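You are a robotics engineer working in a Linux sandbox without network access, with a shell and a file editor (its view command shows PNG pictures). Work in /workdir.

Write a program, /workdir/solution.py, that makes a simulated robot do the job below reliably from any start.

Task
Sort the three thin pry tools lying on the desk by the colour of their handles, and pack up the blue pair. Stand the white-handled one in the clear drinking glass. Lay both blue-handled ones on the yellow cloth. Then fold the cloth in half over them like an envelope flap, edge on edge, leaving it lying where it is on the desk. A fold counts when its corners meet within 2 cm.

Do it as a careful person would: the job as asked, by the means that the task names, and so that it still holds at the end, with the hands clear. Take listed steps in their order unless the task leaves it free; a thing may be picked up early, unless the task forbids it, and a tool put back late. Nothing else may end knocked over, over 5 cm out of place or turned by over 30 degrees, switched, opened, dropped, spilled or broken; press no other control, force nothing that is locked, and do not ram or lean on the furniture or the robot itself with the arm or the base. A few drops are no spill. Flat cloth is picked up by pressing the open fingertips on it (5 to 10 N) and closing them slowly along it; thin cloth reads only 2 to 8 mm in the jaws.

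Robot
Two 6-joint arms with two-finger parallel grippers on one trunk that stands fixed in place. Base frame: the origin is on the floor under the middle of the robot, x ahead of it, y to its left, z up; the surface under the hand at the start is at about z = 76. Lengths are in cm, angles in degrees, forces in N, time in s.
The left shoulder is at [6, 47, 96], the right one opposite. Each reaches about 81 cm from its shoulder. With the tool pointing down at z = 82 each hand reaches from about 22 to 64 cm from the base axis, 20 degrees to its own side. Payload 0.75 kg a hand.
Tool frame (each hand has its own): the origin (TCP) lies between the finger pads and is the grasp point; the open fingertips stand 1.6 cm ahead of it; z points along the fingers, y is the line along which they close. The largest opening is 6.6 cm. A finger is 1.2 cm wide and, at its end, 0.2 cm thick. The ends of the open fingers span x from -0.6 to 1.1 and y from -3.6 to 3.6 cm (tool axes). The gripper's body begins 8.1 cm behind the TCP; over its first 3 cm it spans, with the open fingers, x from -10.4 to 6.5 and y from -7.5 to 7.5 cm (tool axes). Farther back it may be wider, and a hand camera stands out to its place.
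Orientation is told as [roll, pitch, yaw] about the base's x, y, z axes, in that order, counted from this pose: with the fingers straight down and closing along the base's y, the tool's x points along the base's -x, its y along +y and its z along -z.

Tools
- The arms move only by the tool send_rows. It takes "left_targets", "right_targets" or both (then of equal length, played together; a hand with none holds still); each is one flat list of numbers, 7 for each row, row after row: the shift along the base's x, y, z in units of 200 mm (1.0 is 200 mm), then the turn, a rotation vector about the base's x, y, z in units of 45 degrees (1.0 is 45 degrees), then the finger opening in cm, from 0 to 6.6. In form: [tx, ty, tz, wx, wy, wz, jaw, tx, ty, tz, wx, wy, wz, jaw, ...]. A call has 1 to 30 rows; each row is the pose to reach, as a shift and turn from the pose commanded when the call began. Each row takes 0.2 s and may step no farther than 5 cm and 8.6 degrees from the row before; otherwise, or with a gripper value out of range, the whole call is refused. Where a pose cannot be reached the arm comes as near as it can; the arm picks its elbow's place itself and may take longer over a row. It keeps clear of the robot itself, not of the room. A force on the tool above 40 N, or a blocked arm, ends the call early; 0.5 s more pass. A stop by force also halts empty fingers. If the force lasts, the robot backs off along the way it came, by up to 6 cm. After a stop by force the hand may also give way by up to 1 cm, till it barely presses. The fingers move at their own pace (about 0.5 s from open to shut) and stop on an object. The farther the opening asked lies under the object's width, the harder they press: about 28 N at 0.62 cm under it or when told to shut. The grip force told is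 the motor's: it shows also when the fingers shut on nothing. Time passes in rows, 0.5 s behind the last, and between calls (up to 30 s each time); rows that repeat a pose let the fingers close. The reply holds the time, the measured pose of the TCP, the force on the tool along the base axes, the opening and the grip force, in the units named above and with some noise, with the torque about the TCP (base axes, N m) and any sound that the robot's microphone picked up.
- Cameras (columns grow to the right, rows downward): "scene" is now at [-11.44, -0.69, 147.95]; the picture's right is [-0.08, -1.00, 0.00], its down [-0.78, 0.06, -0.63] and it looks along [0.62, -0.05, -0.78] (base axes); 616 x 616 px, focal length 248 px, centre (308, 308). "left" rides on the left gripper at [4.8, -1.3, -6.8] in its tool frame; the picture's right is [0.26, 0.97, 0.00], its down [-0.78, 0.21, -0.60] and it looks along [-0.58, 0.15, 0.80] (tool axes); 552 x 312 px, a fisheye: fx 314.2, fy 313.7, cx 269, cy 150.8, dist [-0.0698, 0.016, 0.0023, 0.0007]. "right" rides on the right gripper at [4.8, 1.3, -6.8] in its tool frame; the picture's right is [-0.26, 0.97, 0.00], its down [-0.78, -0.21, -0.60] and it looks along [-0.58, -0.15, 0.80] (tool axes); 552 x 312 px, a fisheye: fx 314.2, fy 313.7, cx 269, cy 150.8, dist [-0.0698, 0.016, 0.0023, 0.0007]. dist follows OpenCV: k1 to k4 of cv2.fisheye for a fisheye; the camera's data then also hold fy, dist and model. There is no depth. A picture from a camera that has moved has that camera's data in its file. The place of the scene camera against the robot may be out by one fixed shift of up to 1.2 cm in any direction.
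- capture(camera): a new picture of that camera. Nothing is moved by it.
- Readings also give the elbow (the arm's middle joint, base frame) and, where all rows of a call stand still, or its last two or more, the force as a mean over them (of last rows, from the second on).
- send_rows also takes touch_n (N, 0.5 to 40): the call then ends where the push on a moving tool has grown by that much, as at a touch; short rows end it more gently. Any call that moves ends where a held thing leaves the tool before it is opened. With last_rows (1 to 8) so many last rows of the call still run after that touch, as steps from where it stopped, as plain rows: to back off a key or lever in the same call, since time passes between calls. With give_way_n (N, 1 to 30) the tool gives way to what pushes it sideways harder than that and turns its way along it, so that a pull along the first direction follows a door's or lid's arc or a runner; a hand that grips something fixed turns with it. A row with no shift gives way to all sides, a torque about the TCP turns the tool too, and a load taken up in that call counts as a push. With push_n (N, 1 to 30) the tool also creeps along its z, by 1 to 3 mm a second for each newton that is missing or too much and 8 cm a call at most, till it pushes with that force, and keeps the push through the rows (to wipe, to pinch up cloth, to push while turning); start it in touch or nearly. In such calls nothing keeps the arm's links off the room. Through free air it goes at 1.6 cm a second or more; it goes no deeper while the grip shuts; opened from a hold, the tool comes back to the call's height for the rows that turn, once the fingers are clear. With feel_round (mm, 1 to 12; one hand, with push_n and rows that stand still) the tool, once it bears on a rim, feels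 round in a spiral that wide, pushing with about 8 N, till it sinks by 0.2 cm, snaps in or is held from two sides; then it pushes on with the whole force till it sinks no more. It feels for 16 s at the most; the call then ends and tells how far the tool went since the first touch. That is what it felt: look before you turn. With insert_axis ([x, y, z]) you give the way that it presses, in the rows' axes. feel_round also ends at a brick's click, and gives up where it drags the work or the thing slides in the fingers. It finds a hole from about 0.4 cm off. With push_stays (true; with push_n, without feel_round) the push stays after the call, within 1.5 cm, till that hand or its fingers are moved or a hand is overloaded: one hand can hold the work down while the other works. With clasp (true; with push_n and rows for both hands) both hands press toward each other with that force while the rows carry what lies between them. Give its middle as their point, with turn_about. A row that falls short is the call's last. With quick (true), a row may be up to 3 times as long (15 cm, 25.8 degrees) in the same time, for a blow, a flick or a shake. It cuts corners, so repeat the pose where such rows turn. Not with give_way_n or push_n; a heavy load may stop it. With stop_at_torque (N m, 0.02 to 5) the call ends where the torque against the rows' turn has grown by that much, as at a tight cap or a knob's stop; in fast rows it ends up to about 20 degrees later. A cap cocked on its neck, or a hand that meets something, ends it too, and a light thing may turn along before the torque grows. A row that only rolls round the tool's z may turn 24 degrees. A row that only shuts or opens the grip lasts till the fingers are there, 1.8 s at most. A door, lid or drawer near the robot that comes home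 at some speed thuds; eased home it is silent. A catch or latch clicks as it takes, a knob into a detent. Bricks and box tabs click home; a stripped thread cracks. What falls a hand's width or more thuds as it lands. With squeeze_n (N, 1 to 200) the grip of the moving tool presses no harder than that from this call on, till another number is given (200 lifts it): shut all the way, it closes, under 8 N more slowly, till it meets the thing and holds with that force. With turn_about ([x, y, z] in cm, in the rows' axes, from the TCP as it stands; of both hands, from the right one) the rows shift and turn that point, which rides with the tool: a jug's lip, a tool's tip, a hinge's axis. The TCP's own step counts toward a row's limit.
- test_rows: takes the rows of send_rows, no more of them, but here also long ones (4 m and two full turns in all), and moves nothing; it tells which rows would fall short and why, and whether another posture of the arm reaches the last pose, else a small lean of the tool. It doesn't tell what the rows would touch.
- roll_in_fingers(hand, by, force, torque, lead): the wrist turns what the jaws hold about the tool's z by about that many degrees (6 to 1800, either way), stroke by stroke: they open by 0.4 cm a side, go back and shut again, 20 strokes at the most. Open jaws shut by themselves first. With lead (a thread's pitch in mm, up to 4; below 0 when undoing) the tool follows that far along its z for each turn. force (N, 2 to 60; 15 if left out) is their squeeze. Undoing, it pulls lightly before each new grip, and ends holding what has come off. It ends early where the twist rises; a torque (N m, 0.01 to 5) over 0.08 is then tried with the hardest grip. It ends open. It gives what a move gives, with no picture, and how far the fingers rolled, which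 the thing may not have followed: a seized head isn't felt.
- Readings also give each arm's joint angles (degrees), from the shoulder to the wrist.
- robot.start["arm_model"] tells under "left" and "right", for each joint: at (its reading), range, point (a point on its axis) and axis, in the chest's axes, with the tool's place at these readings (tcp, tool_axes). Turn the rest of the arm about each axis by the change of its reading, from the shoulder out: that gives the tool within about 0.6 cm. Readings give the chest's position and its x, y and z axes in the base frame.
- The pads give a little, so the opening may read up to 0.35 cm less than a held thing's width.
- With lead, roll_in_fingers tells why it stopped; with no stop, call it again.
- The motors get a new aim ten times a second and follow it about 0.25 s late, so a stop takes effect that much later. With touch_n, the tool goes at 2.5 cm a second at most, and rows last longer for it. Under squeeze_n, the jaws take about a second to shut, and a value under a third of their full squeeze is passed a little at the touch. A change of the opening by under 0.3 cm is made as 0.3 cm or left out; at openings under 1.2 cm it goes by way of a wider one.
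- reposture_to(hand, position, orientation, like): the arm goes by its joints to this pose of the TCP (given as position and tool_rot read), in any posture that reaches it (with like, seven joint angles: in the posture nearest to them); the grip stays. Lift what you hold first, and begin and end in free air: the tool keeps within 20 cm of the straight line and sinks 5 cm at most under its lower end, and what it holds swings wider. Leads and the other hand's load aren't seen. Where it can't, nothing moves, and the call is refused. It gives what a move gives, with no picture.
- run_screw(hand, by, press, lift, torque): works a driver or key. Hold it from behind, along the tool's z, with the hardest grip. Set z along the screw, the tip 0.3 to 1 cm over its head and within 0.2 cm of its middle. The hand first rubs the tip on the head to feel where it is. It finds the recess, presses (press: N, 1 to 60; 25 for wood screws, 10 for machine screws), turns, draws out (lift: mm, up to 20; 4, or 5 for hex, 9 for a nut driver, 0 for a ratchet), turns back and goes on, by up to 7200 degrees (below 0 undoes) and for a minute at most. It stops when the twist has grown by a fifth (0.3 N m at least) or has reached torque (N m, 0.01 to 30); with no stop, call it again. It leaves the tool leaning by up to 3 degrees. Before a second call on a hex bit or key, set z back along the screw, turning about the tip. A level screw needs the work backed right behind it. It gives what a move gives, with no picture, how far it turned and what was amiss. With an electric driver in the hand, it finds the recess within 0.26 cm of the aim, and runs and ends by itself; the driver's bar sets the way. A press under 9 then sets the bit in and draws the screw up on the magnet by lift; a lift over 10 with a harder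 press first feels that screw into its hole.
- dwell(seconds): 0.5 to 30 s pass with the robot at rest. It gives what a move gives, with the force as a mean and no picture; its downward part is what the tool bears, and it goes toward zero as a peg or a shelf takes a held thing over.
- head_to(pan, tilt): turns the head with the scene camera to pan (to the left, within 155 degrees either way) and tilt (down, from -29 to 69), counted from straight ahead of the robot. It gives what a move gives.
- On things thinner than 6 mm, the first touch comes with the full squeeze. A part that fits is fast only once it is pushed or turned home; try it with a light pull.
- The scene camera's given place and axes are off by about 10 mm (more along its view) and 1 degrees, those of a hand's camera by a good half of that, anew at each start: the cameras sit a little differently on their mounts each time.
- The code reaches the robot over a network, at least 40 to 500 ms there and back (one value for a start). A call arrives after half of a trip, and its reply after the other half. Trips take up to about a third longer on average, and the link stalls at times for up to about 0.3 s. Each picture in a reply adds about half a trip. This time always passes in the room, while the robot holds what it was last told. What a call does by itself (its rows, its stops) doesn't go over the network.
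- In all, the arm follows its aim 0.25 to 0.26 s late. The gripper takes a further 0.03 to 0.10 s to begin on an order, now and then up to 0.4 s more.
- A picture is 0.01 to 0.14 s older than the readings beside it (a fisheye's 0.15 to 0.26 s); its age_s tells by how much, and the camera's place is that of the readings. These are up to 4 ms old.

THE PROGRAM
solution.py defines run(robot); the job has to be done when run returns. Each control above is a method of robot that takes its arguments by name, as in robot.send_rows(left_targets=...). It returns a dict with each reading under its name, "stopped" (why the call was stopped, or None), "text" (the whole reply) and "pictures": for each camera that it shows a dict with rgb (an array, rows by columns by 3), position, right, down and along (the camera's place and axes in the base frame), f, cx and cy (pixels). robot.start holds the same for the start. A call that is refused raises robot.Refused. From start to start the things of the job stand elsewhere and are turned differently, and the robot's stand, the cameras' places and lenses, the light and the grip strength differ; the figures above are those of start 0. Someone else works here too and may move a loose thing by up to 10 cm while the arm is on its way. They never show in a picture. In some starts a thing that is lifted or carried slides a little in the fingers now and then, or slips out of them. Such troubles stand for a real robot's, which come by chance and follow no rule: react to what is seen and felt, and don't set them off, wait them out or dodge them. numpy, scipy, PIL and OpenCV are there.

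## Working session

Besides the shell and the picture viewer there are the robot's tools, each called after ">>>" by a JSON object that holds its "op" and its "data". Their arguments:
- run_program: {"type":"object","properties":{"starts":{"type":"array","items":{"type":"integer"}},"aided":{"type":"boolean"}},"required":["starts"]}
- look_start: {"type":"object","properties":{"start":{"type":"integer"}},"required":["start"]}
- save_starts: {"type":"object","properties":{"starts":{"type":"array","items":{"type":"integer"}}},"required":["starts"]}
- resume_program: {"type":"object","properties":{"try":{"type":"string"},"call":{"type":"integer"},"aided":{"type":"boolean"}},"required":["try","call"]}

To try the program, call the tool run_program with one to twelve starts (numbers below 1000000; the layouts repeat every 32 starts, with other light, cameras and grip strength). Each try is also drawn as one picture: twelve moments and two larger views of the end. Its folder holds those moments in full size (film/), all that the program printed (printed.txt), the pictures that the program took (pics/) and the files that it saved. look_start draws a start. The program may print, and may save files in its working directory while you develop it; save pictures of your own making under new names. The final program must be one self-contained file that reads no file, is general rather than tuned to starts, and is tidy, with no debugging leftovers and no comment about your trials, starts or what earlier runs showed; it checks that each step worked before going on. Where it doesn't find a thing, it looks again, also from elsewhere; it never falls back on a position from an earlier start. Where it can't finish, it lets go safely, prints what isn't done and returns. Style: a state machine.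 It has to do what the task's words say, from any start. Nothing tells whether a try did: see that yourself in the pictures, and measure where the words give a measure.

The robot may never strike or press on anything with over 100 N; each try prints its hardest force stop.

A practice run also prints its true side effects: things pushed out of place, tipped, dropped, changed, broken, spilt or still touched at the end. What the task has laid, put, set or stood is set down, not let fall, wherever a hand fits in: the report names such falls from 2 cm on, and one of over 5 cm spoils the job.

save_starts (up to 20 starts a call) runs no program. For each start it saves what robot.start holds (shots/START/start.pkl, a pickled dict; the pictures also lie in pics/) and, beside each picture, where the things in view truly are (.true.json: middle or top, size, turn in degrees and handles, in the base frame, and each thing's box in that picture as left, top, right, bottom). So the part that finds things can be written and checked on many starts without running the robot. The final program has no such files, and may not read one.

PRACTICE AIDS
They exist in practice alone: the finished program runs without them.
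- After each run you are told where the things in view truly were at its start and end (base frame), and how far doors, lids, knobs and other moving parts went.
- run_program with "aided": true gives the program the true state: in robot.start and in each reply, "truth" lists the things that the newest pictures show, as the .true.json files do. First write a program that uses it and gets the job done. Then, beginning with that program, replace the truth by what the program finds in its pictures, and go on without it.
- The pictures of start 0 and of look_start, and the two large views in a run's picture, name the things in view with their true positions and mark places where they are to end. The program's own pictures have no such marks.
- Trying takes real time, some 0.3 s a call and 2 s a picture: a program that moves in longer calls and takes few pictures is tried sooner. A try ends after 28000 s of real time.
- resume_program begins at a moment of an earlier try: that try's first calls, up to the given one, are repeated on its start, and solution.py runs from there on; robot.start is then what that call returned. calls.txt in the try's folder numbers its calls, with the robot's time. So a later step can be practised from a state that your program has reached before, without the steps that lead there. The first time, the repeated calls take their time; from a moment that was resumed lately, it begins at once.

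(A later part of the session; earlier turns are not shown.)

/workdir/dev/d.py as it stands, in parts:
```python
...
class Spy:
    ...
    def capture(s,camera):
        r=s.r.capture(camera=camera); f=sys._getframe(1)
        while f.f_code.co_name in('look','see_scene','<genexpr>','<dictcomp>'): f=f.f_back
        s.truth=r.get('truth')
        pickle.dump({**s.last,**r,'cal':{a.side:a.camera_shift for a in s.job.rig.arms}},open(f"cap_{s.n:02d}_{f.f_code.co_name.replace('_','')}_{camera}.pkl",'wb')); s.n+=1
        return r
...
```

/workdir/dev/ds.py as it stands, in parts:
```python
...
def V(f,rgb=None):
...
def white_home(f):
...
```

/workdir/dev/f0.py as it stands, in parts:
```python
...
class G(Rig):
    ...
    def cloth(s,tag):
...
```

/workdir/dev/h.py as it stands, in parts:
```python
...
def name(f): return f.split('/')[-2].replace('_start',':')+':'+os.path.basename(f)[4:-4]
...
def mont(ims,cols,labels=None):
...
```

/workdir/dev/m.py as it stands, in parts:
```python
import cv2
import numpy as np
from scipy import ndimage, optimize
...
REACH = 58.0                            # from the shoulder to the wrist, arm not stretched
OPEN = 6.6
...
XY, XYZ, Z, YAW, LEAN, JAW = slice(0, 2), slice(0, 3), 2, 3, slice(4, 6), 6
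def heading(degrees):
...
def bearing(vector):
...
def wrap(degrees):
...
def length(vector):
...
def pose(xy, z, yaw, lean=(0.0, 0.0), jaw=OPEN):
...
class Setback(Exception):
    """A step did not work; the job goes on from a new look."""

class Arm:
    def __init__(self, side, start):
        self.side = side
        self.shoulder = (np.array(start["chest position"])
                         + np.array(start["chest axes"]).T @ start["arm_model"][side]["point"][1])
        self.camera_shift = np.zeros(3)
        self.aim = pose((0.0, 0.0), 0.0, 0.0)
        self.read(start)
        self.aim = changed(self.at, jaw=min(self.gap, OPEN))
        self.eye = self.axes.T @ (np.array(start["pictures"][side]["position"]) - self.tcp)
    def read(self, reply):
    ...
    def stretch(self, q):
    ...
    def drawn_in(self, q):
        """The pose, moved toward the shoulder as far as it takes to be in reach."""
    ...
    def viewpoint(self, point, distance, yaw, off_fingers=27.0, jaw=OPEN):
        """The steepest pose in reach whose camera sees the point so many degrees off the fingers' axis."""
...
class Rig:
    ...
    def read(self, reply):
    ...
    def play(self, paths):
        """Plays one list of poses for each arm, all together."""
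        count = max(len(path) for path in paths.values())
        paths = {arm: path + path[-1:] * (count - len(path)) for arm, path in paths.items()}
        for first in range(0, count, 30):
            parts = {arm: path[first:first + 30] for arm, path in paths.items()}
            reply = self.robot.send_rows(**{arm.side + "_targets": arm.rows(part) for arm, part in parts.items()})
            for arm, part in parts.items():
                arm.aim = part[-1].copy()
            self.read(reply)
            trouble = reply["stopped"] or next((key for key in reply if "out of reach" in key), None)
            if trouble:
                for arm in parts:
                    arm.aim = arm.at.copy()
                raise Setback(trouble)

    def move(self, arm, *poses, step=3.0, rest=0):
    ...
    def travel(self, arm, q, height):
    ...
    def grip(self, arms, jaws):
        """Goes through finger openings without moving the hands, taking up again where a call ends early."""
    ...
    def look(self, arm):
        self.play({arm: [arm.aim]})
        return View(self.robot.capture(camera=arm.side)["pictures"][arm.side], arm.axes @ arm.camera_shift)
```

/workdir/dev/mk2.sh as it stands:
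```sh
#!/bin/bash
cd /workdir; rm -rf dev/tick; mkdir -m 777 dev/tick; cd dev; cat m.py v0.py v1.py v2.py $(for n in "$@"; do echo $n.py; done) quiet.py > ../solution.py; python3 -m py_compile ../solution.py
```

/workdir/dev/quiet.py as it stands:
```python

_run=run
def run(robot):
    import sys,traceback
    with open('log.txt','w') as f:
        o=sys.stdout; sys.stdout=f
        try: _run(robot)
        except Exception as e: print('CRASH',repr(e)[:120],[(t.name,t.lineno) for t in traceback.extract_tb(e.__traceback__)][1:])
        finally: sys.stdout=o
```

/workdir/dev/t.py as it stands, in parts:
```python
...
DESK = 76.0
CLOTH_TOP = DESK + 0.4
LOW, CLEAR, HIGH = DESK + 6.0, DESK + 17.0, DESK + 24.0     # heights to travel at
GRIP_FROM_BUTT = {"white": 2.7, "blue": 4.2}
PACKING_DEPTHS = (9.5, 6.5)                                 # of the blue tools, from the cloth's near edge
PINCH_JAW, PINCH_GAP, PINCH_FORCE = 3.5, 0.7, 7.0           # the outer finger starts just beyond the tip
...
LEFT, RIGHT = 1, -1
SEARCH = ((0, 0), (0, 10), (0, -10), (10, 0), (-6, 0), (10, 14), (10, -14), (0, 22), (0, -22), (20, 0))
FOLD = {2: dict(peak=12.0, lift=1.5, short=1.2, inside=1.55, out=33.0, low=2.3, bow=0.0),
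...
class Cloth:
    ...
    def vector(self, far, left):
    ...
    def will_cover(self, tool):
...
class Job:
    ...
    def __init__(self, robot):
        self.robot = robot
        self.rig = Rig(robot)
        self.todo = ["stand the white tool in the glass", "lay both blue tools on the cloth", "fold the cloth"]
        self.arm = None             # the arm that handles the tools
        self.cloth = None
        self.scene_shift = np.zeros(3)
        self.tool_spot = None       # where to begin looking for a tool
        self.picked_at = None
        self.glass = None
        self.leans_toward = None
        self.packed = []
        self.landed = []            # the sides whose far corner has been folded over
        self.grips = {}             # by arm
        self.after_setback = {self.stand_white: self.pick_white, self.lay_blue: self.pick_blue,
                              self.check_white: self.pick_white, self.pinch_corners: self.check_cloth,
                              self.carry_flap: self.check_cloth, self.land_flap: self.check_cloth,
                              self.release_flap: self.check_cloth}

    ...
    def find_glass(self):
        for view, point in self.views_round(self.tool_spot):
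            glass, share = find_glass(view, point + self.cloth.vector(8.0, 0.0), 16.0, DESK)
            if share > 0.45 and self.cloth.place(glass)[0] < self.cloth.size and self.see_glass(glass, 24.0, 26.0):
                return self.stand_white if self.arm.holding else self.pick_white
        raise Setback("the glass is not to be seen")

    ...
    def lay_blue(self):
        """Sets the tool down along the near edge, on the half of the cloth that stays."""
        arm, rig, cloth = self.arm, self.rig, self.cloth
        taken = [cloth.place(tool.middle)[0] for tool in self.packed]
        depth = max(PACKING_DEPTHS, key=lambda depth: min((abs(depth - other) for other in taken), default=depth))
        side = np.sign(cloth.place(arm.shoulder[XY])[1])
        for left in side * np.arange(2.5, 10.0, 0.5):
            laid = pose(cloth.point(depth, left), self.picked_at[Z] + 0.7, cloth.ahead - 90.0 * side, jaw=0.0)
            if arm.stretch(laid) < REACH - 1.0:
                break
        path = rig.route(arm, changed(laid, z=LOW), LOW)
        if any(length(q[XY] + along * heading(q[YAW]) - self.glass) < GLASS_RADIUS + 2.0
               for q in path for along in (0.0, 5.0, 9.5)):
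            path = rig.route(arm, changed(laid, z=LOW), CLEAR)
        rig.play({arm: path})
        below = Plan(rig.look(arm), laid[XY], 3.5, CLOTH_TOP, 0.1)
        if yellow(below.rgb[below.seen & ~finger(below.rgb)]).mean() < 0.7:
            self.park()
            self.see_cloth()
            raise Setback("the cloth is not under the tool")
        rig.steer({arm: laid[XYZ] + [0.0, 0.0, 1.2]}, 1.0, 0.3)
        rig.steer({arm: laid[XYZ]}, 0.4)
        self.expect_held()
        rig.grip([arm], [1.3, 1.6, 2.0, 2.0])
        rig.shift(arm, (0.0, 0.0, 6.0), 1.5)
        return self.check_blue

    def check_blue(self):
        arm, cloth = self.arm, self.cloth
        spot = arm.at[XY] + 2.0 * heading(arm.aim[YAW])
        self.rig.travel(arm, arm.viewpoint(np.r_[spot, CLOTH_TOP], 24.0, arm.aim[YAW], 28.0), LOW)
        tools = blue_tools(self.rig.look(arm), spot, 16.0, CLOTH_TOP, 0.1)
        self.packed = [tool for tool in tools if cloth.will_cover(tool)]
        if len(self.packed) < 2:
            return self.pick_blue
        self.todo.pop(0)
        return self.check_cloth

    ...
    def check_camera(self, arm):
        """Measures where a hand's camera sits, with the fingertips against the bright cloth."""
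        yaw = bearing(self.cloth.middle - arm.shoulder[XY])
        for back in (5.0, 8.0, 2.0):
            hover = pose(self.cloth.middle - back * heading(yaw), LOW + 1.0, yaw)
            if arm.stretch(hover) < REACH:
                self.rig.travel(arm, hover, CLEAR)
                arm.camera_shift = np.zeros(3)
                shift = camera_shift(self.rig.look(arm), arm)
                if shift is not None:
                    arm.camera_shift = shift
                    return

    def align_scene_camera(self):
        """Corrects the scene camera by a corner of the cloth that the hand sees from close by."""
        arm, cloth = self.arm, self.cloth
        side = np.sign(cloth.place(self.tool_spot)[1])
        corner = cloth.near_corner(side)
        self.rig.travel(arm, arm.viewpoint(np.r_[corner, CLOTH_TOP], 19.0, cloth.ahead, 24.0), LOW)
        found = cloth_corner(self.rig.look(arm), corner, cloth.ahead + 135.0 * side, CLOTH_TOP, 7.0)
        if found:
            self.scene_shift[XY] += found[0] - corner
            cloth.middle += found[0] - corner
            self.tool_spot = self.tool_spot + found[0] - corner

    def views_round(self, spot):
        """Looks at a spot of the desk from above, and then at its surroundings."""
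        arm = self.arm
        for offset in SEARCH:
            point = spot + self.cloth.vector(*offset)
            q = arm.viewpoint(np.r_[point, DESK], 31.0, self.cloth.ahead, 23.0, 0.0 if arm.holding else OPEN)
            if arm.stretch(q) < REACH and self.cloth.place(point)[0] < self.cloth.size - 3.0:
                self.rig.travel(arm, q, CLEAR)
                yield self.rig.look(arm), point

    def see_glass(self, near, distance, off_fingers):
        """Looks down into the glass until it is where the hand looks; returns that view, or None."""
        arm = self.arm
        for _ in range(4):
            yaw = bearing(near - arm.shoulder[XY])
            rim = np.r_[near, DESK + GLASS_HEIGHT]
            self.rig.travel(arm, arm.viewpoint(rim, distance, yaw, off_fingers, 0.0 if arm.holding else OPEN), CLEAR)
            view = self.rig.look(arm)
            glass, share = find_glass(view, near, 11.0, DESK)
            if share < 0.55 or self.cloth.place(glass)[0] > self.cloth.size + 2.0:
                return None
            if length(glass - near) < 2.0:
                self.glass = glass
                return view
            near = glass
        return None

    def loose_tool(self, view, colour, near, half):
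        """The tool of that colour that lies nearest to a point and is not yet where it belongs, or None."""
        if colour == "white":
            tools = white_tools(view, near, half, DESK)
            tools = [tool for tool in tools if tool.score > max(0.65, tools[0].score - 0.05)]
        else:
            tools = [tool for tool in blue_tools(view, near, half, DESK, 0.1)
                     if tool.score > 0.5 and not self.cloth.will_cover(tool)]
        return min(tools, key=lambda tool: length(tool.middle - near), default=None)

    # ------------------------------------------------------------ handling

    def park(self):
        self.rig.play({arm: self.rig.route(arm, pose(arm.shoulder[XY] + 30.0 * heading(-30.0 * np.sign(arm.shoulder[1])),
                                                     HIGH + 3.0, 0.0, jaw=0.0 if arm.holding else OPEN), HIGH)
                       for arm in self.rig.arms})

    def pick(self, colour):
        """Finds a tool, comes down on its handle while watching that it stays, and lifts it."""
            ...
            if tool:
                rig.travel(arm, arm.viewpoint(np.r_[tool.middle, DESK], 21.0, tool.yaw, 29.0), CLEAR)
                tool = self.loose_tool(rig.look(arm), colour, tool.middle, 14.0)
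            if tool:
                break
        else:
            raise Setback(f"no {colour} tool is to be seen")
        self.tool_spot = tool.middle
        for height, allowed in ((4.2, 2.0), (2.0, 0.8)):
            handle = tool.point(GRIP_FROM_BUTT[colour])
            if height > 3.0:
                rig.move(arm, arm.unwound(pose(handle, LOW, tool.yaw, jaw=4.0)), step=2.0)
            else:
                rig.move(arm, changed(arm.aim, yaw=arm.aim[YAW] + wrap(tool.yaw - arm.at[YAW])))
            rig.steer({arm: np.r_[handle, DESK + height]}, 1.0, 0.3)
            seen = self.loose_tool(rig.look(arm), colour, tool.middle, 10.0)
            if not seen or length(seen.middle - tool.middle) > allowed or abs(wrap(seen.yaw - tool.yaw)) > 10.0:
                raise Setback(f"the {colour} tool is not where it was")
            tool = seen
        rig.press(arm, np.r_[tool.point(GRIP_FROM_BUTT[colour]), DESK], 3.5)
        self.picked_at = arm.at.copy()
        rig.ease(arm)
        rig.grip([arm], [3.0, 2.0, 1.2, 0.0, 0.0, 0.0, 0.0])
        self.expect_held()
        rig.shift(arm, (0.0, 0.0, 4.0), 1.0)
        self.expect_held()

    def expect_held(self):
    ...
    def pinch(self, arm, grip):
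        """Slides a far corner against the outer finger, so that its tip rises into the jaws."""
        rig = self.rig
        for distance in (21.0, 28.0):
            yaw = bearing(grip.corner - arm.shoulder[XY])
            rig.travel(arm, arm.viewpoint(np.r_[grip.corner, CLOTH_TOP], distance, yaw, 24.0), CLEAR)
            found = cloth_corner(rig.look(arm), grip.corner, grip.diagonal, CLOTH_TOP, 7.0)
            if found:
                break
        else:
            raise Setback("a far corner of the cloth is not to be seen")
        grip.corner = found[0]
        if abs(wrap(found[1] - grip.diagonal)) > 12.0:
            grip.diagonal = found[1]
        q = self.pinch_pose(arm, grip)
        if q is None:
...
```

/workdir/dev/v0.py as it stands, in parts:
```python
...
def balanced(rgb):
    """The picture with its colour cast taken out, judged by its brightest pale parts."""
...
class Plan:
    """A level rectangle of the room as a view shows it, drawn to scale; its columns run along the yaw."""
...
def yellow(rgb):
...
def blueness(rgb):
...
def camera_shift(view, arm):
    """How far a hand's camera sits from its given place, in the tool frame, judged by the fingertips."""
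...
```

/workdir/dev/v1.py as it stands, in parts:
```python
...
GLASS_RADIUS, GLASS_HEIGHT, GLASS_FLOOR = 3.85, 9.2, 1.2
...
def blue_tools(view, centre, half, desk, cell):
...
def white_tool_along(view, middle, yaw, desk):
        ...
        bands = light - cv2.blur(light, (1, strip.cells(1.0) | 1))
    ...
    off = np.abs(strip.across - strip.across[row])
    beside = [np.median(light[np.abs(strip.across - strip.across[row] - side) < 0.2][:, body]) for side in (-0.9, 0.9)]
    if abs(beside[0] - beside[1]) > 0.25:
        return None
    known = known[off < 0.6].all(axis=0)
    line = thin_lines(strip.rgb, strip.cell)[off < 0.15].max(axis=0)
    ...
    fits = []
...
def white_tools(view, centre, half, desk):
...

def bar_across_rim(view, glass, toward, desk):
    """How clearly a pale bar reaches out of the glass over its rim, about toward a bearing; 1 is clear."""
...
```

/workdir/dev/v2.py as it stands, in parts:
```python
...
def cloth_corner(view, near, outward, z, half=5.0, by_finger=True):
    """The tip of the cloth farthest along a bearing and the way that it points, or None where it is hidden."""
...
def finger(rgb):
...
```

```bash
cd /workdir
python3 - <<'EOF'
m=open('dev/m.py').read()
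m=m.replace('''class Arm:
''','''class OutOfReach(Setback):
    """An arm stopped short of a pose."""


class Arm:
''',1)
m=m.replace('''            trouble = reply["stopped"] or next((key for key in reply if "out of reach" in key), None)
            if trouble:
                for arm in parts:
                    arm.aim = arm.at.copy()
                raise Setback(trouble)
''','''            shortfall = next((key for key in reply if "out of reach" in key), None)
            if reply["stopped"] or shortfall:
                for arm in parts:
                    arm.aim = arm.at.copy()
                raise Setback(reply["stopped"]) if reply["stopped"] else OutOfReach(shortfall)
''')
m+='''
    def look_from(self, arm, q, height):
        """Takes a picture from the pose, or from as near to it as the arm gets."""
        with contextlib.suppress(OutOfReach):
            self.travel(arm, arm.drawn_in(q), height)
        return self.look(arm)
'''
m=m.replace("import cv2\n","import contextlib\n\nimport cv2\n")
m=m.replace('''        self.play({arm: [arm.aim]})
        return View''','''        self.read(self.robot.dwell(seconds=0.5))
        return View''') if False else m
open('dev/m.py','w').write(m)

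t=open('dev/t.py').read()
t=t.replace('''        self.tool_spot = None       # where to begin looking for a tool
''','''        self.tool_spot = None       # where the tools lay at first
        self.last_seen = {}         # where a tool of each colour was last seen or held
''')
t=t.replace("for view, point in self.views_round(self.tool_spot):\n            glass","for view, point in self.views_round():\n            glass")
t=t.replace("if yellow(below.rgb[below.seen & ~finger(below.rgb)]).mean() < 0.7:","if yellow(below.rgb[below.seen & ~finger(below.rgb) & (blueness(below.rgb) < 0.1)]).mean() < 0.5:")
t=t.replace('''        for back in (5.0, 8.0, 2.0):
            hover = pose(self.cloth.middle - back * heading(yaw), LOW + 1.0, yaw)
            if arm.stretch(hover) < REACH:
                self.rig.travel(arm, hover, CLEAR)
                arm.camera_shift = np.zeros(3)
                shift = camera_shift(self.rig.look(arm), arm)
                if shift is not None:
                    arm.camera_shift = shift
                    return
''','''        for back, height in ((6.0, LOW + 1.0), (9.0, LOW), (4.0, LOW - 2.0)):
            hover = arm.drawn_in(pose(self.cloth.middle - back * heading(yaw), height, yaw))
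            if length(hover[XY] - self.cloth.middle) < self.cloth.size / 2 - 3.0:
                shift = camera_shift(self.rig.look_from(arm, hover, CLEAR), arm)
                if shift is not None:
                    arm.camera_shift = shift
                    return
''')
t=t.replace('''        self.rig.travel(arm, arm.viewpoint(np.r_[corner, CLOTH_TOP], 19.0, cloth.ahead, 24.0), LOW)
        found = cloth_corner(self.rig.look(arm), corner,''','''        view = self.rig.look_from(arm, arm.viewpoint(np.r_[corner, CLOTH_TOP], 19.0, cloth.ahead, 24.0), LOW)
        found = cloth_corner(view, corner,''')
a=t.index("    def views_round("); b=t.index("    def see_glass(")
t=t[:a]+'''    def views_round(self, first=None):
        """Looks from above at a likely spot, then at the tools' place and its surroundings."""
        arm = self.arm
        spots = [self.tool_spot + self.cloth.vector(*offset) for offset in SEARCH]
        for spot in spots if first is None else [first, *spots]:
            q = arm.viewpoint(np.r_[spot, DESK], 31.0, self.cloth.ahead, 23.0, 0.0 if arm.holding else OPEN)
            if arm.stretch(q) < REACH:
                yield self.rig.look_from(arm, q, CLEAR), spot

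'''+t[b:]
t=t.replace('''            self.rig.travel(arm, arm.viewpoint(rim, distance, yaw, off_fingers, 0.0 if arm.holding else OPEN), CLEAR)
            view = self.rig.look(arm)
''','''            q = arm.viewpoint(rim, distance, yaw, off_fingers, 0.0 if arm.holding else OPEN)
            view = self.rig.look_from(arm, q, CLEAR)
''')
a=t.index("    def loose_tool("); b=t.index("    # ------------------------------------------------------------ handling")
t=t[:a]+'''    def loose_tools(self, view, colour, near, half, least_score):
        """The tools of that colour that are not yet where they belong, the likeliest first."""
        if colour == "white":
            tools = white_tools(view, near, half, DESK)
        else:
            tools = [tool for tool in blue_tools(view, near, half, DESK, 0.1) if not self.cloth.will_cover(tool)]
            tools.sort(key=lambda tool: length(tool.middle - near))
        return [tool for tool in tools if tool.score > least_score and length(tool.middle - self.tool_spot) < 36.0
                and not behind_glass(view, tool.middle, self.glass, DESK)]

    def find_tool(self, colour):
        """Searches for a loose tool and makes sure of it from straight above, where its blade shows best."""
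        arm = self.arm
        for view, spot in self.views_round(self.last_seen.pop(colour, None)):
            for rough in self.loose_tools(view, colour, spot, 22.0, 0.45)[:2]:
                radial = bearing(rough.middle - arm.shoulder[XY])
                yaw = min(rough.yaw, rough.yaw + 180.0, key=lambda yaw: abs(wrap(yaw - radial)))
                above = self.rig.look_from(arm, arm.viewpoint(np.r_[rough.middle, DESK], 22.0, yaw, 29.0), CLEAR)
                for tool in self.loose_tools(above, colour, rough.middle, 14.0, SURE_SCORE[colour]):
                    return tool
        raise Setback(f"no {colour} tool is to be seen")

'''+t[b:]
a=t.index("        for view, point in self.views_round(self.tool_spot):\n            tool"); b=t.index("        for height, allowed in")
t=t[:a]+'''        tool = self.find_tool(colour)
        self.last_seen[colour] = tool.middle
'''+t[b:]
t=t.replace('''            seen = self.loose_tool(rig.look(arm), colour, tool.middle, 10.0)
            if not seen or length(seen.middle - tool.middle) > allowed or abs(wrap(seen.yaw - tool.yaw)) > 10.0:
                raise Setback(f"the {colour} tool is not where it was")
            tool = seen
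''','''            tool = next((seen for seen in self.loose_tools(rig.look(arm), colour, tool.middle, 10.0, 0.5)
                         if length(seen.middle - tool.middle) < allowed and abs(wrap(seen.yaw - tool.yaw)) < 10.0), None)
            if tool is None:
                raise Setback(f"the {colour} tool is not where it was")
        rig.grip([arm], [2.2])
''')
t=t.replace("rig.grip([arm], [3.0, 2.0, 1.2, 0.0, 0.0, 0.0, 0.0])\n        self.expect_held()\n        rig.shift(arm, (0.0, 0.0, 4.0), 1.0)\n        self.expect_held()\n","rig.grip([arm], [1.7, 1.2, 0.0, 0.0, 0.0, 0.0])\n        self.expect_held()\n        rig.shift(arm, (0.0, 0.0, 4.0), 1.0)\n        self.expect_held()\n        del self.last_seen[colour]\n")
t=t.replace('''PACKING_DEPTHS =''','''SURE_SCORE = {"white": 0.78, "blue": 0.5}
PACKING_DEPTHS =''')
t=t.replace("SEARCH = ((0, 0), (0, 10), (0, -10), (10, 0), (-6, 0), (10, 14), (10, -14), (0, 22), (0, -22), (20, 0))","SEARCH = ((2, 4), (2, 14), (12, 4), (2, -6), (-4, 4), (12, 16), (12, -10), (0, 24), (2, -20), (20, 4))")
t=t.replace('''        self.rig.travel(arm, arm.viewpoint(np.r_[spot, CLOTH_TOP], 24.0, arm.aim[YAW], 28.0), LOW)
        tools = blue_tools(self.rig.look(arm), spot, 16.0, CLOTH_TOP, 0.1)
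''','''        view = self.rig.look_from(arm, arm.viewpoint(np.r_[spot, CLOTH_TOP], 24.0, arm.aim[YAW], 28.0), LOW)
        tools = blue_tools(view, spot, 16.0, CLOTH_TOP, 0.1)
''')
t=t.replace('''            rig.travel(arm, arm.viewpoint(np.r_[grip.corner, CLOTH_TOP], distance, yaw, 24.0), CLEAR)
            found = cloth_corner(rig.look(arm), grip.corner, grip.diagonal, CLOTH_TOP, 7.0)
''','''            view = rig.look_from(arm, arm.viewpoint(np.r_[grip.corner, CLOTH_TOP], distance, yaw, 24.0), CLEAR)
            found = cloth_corner(view, grip.corner, grip.diagonal, CLOTH_TOP, 7.0)
''')
open('dev/t.py','w').write(t)
v=open('dev/v1.py').read()
v=v.replace('''def bar_across_rim(''','''def behind_glass(view, point, glass, desk):
    """Whether a view shows a point of the desk through the glass."""
    shares = np.linspace(0.0, GLASS_HEIGHT / (view.origin[Z] - desk), 8)
    return any(length(point + share * (view.origin[XY] - point) - glass) < GLASS_RADIUS + 0.7 for share in shares)


def bar_across_rim(''')
open('dev/v1.py','w').write(v)
d=open('dev/d.py').read()
d=d.replace("in('look','see_scene',","in('look','look_from','see_scene',")
open('dev/d.py','w').write(d)
EOF
cat > dev/c5.py <<'EOF'
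exec(open('/workdir/dev/ds.py').read().split("if __name__")[0])
from multiprocessing import Pool
def one(f):
    d,v,a=V(f); T=[t for t in d.get('truth') or [] if t['name']=='pry tool' and t['centre'][2]<77.2]
    g=[np.array(t['centre'][:2]) for t in d.get('truth') or [] if t['name']=='rinsing glass']
    c=v.origin[:2]+(v.origin[2]-76)*0.35*heading(a.at[YAW]); m,yaw=white_home(f); out=[]
    for t in white_tools(v,c,22.,76.)+blue_tools(v,c,22.,76.,0.1):
        if t.score<0.45 or (g and behind_glass(v,t.middle,g[0],76.)) or length(t.middle-m+10*heading(yaw+90))>36: continue
        k=[u for u in T if length(np.array(u['centre'][:2])-t.middle)<3.8]
        out.append((t.colour,bool(k),round(float(t.score),2),name(f),round(v.origin[2]-76),t.middle))
    return out
F=[f for f in sorted(glob.glob('runs/03[3-9]*/cap_*_left.pkl')+glob.glob('runs/025*/cap_*_[lr]*t.pkl')) if any(k in f for k in('views','pick_','findtool'))]
R=sum(Pool(8).map(one,F),[])
for col in('white','blue'):
    for lo,hi in((26,50),(17,26),(0,17)):
        print(col,lo,'true',sorted(r[2] for r in R if r[0]==col and r[1] and lo<=r[4]<hi)[:12],'FALSE',[(r[2],r[3][4:12],r[5]) for r in R if r[0]==col and not r[1] and lo<=r[4]<hi][:8])
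EOF
python3 dev/c5.py; nproc
```

```text
white 26 true [0.47, 0.55, 0.56, 0.57, 0.59, 0.64, 0.66, 0.67, 0.67, 0.67, 0.67, 0.7] FALSE [(0.71, '0:07_vie', array([26.66, 22.41])), (0.73, '11:08_vi', array([ 64.2 , -37.08])), (0.75, '21:05_vi', array([52.64, 10.29])), (0.61, '14:20_vi', array([52.92,  8.62])), (0.58, '16:05_vi', array([51.13,  9.12])), (0.55, '16:10_vi', array([61.32, 10.05])), (0.57, '5:13_vie', array([54.23, 24.67])), (0.6, '8:07_vie', array([49.57, 32.93]))]
white 17 true [0.66, 0.66, 0.74, 0.75, 0.76, 0.93, 0.99, 0.99, 1.0, 1.0, 1.0, 1.03] FALSE [(0.76, '11:11_vi', array([ 68.4, -41.7])), (0.52, '11:11_vi', array([ 67.05, -40.45]))]
white 0 true [0.51, 0.52, 0.57, 0.69, 0.71, 0.73, 0.76, 0.77, 0.81, 0.81, 0.84, 0.84] FALSE [(0.68, '0:25_pic', array([47.62, 24.42])), (0.5, '11:13_pi', array([ 70.12, -50.36])), (0.55, '21:20_pi', array([46.51, 21.51]))]
blue 26 true [0.49, 0.56, 0.64, 0.65, 0.67, 0.91, 0.93, 0.93, 0.93, 0.94, 0.94, 0.95] FALSE [(0.97, '11:08_vi', array([ 55.15, -43.16]))]
blue 17 true [0.48, 0.92, 0.97, 0.99, 0.99, 0.99, 1.0, 1.0, 1.0, 1.0, 1.0, 1.0] FALSE [(0.97, '11:11_vi', array([ 55.1 , -43.39])), (0.99, '11:17_vi', array([ 54.44, -43.52]))]
blue 0 true [0.52, 0.53, 0.62, 0.87, 0.97, 0.97, 1.0, 1.0, 1.0, 1.0, 1.0, 1.0] FALSE [(0.69, '10:21_pi', array([34.71,  1.41]))]
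2
```

```bash
cd /workdir && sed -i '$d' dev/c5.py && sed -i '$d' dev/c5.py && sed -i '$d' dev/c5.py && cat >> dev/c5.py <<'EOF'
S=[r for r in R if r[0]=='white' and r[4]<26 and r[2]<0.85]
ims=[];L=[]
for r in S:
    run,st,cap=r[3].split(':'); d,v,a=V(f'runs/{run}_start{st}/cap_{cap}.pkl')
    s=Plan(v,r[5],(9,2.0),76.35,0.075,a.at[YAW]); g=s.rgb/np.percentile(s.rgb.reshape(-1,3),60,axis=0); ims.append(u8((g-0.5)*380)); L.append(f'{st}:{cap[:6]} h{r[4]} {r[2]} {r[1]}')
mont(ims,5,L)
EOF
python3 dev/c5.py
```

```text
(no output)
```

View /workdir/dev/a.png

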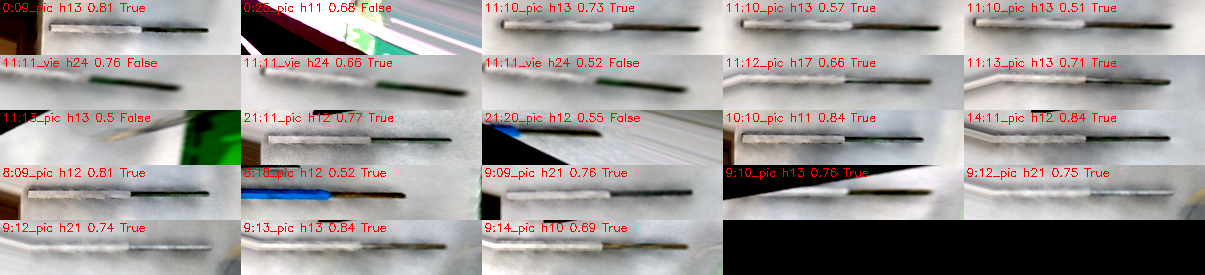

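```bash
cd /workdir && python3 - <<'EOF'
v=open('dev/v1.py').read()
old=v[v.index("    beside = [np.median(light[np.abs(strip.across - strip.across[row] - side)"):v.index("    known = known[off < 0.6].all(axis=0)")]
new='''    sides = [np.log(strip.rgb[known & body & (np.abs(strip.across - strip.across[row] - side) < 0.3)[:, None]] + 30.0)
             for side in (-1.1, 1.1)]
    if (min(map(len, sides)) < 100 or min(side.std(axis=0).max() for side in sides) > 0.13
            or np.abs(np.median(sides[0], axis=0) - np.median(sides[1], axis=0)).max() > 0.2):
        return None
'''
v=v.replace(old,new)
open('dev/v1.py','w').write(v)
t=open('dev/t.py').read()
t=t.replace("22.0, yaw, 29.0), CLEAR)","23.0, yaw, 33.0), CLEAR)").replace('SURE_SCORE = {"white": 0.78, "blue": 0.5}\n','').replace("SURE_SCORE[colour]","0.6")
open('dev/t.py','w').write(t)
c=open('dev/c5.py').read()
c=c[:c.index("S=[r for")]+'''for col in('white',):
    for lo,hi in((26,50),(17,26),(0,17)):
        T=sorted(r[2] for r in R if r[0]==col and r[1] and lo<=r[4]<hi)
        print(col,lo,'true',len(T),T[:6],'FALSE',[(r[2],r[3][4:12],r[5]) for r in R if r[0]==col and not r[1] and lo<=r[4]<hi][:8])
for f in F:
    if 'pick' in f:
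        d,v,a=V(f); W=[t for t in d['truth'] if t['name']=='pry tool' and t['centre'][2]<77.2 and length(np.array(t['centre'][:2])-a.at[:2])<6]
        if W and not any(r[3]==name(f) and r[1] and length(r[5]-a.at[:2])<7 for r in R): print('missed',name(f),a.at[:3],W[0]['centre'])
'''
open('dev/c5.py','w').write(c)
EOF
python3 dev/c5.py
```

```text
white 26 true 27 [0.47, 0.55, 0.57, 0.59, 0.64, 0.66] FALSE [(0.71, '0:07_vie', array([26.66, 22.41])), (0.73, '11:08_vi', array([ 64.2 , -37.08]))]
white 17 true 20 [0.66, 0.66, 0.74, 0.75, 0.76, 0.93] FALSE [(0.76, '11:11_vi', array([ 68.4, -41.7])), (0.52, '11:11_vi', array([ 67.05, -40.45]))]
white 0 true 60 [0.51, 0.57, 0.69, 0.71, 0.73, 0.76] FALSE [(0.55, '21:20_pi', array([46.51, 21.51]))]
missed 025:11:10_pick_right [ 57.83 -31.61  80.14] [56.0, -36.2, 76.4]
missed 033:8:15_pick_left [27.86 18.49 80.08] [30.3, 14.0, 76.4]
```

```bash
cd /workdir && sed -i 's/((4.2, 2.0), (2.0, 0.8))/((4.2, 2.8), (2.0, 0.8))/' dev/t.py && bash dev/mk2.sh t d p
```

```text
(no output)
```

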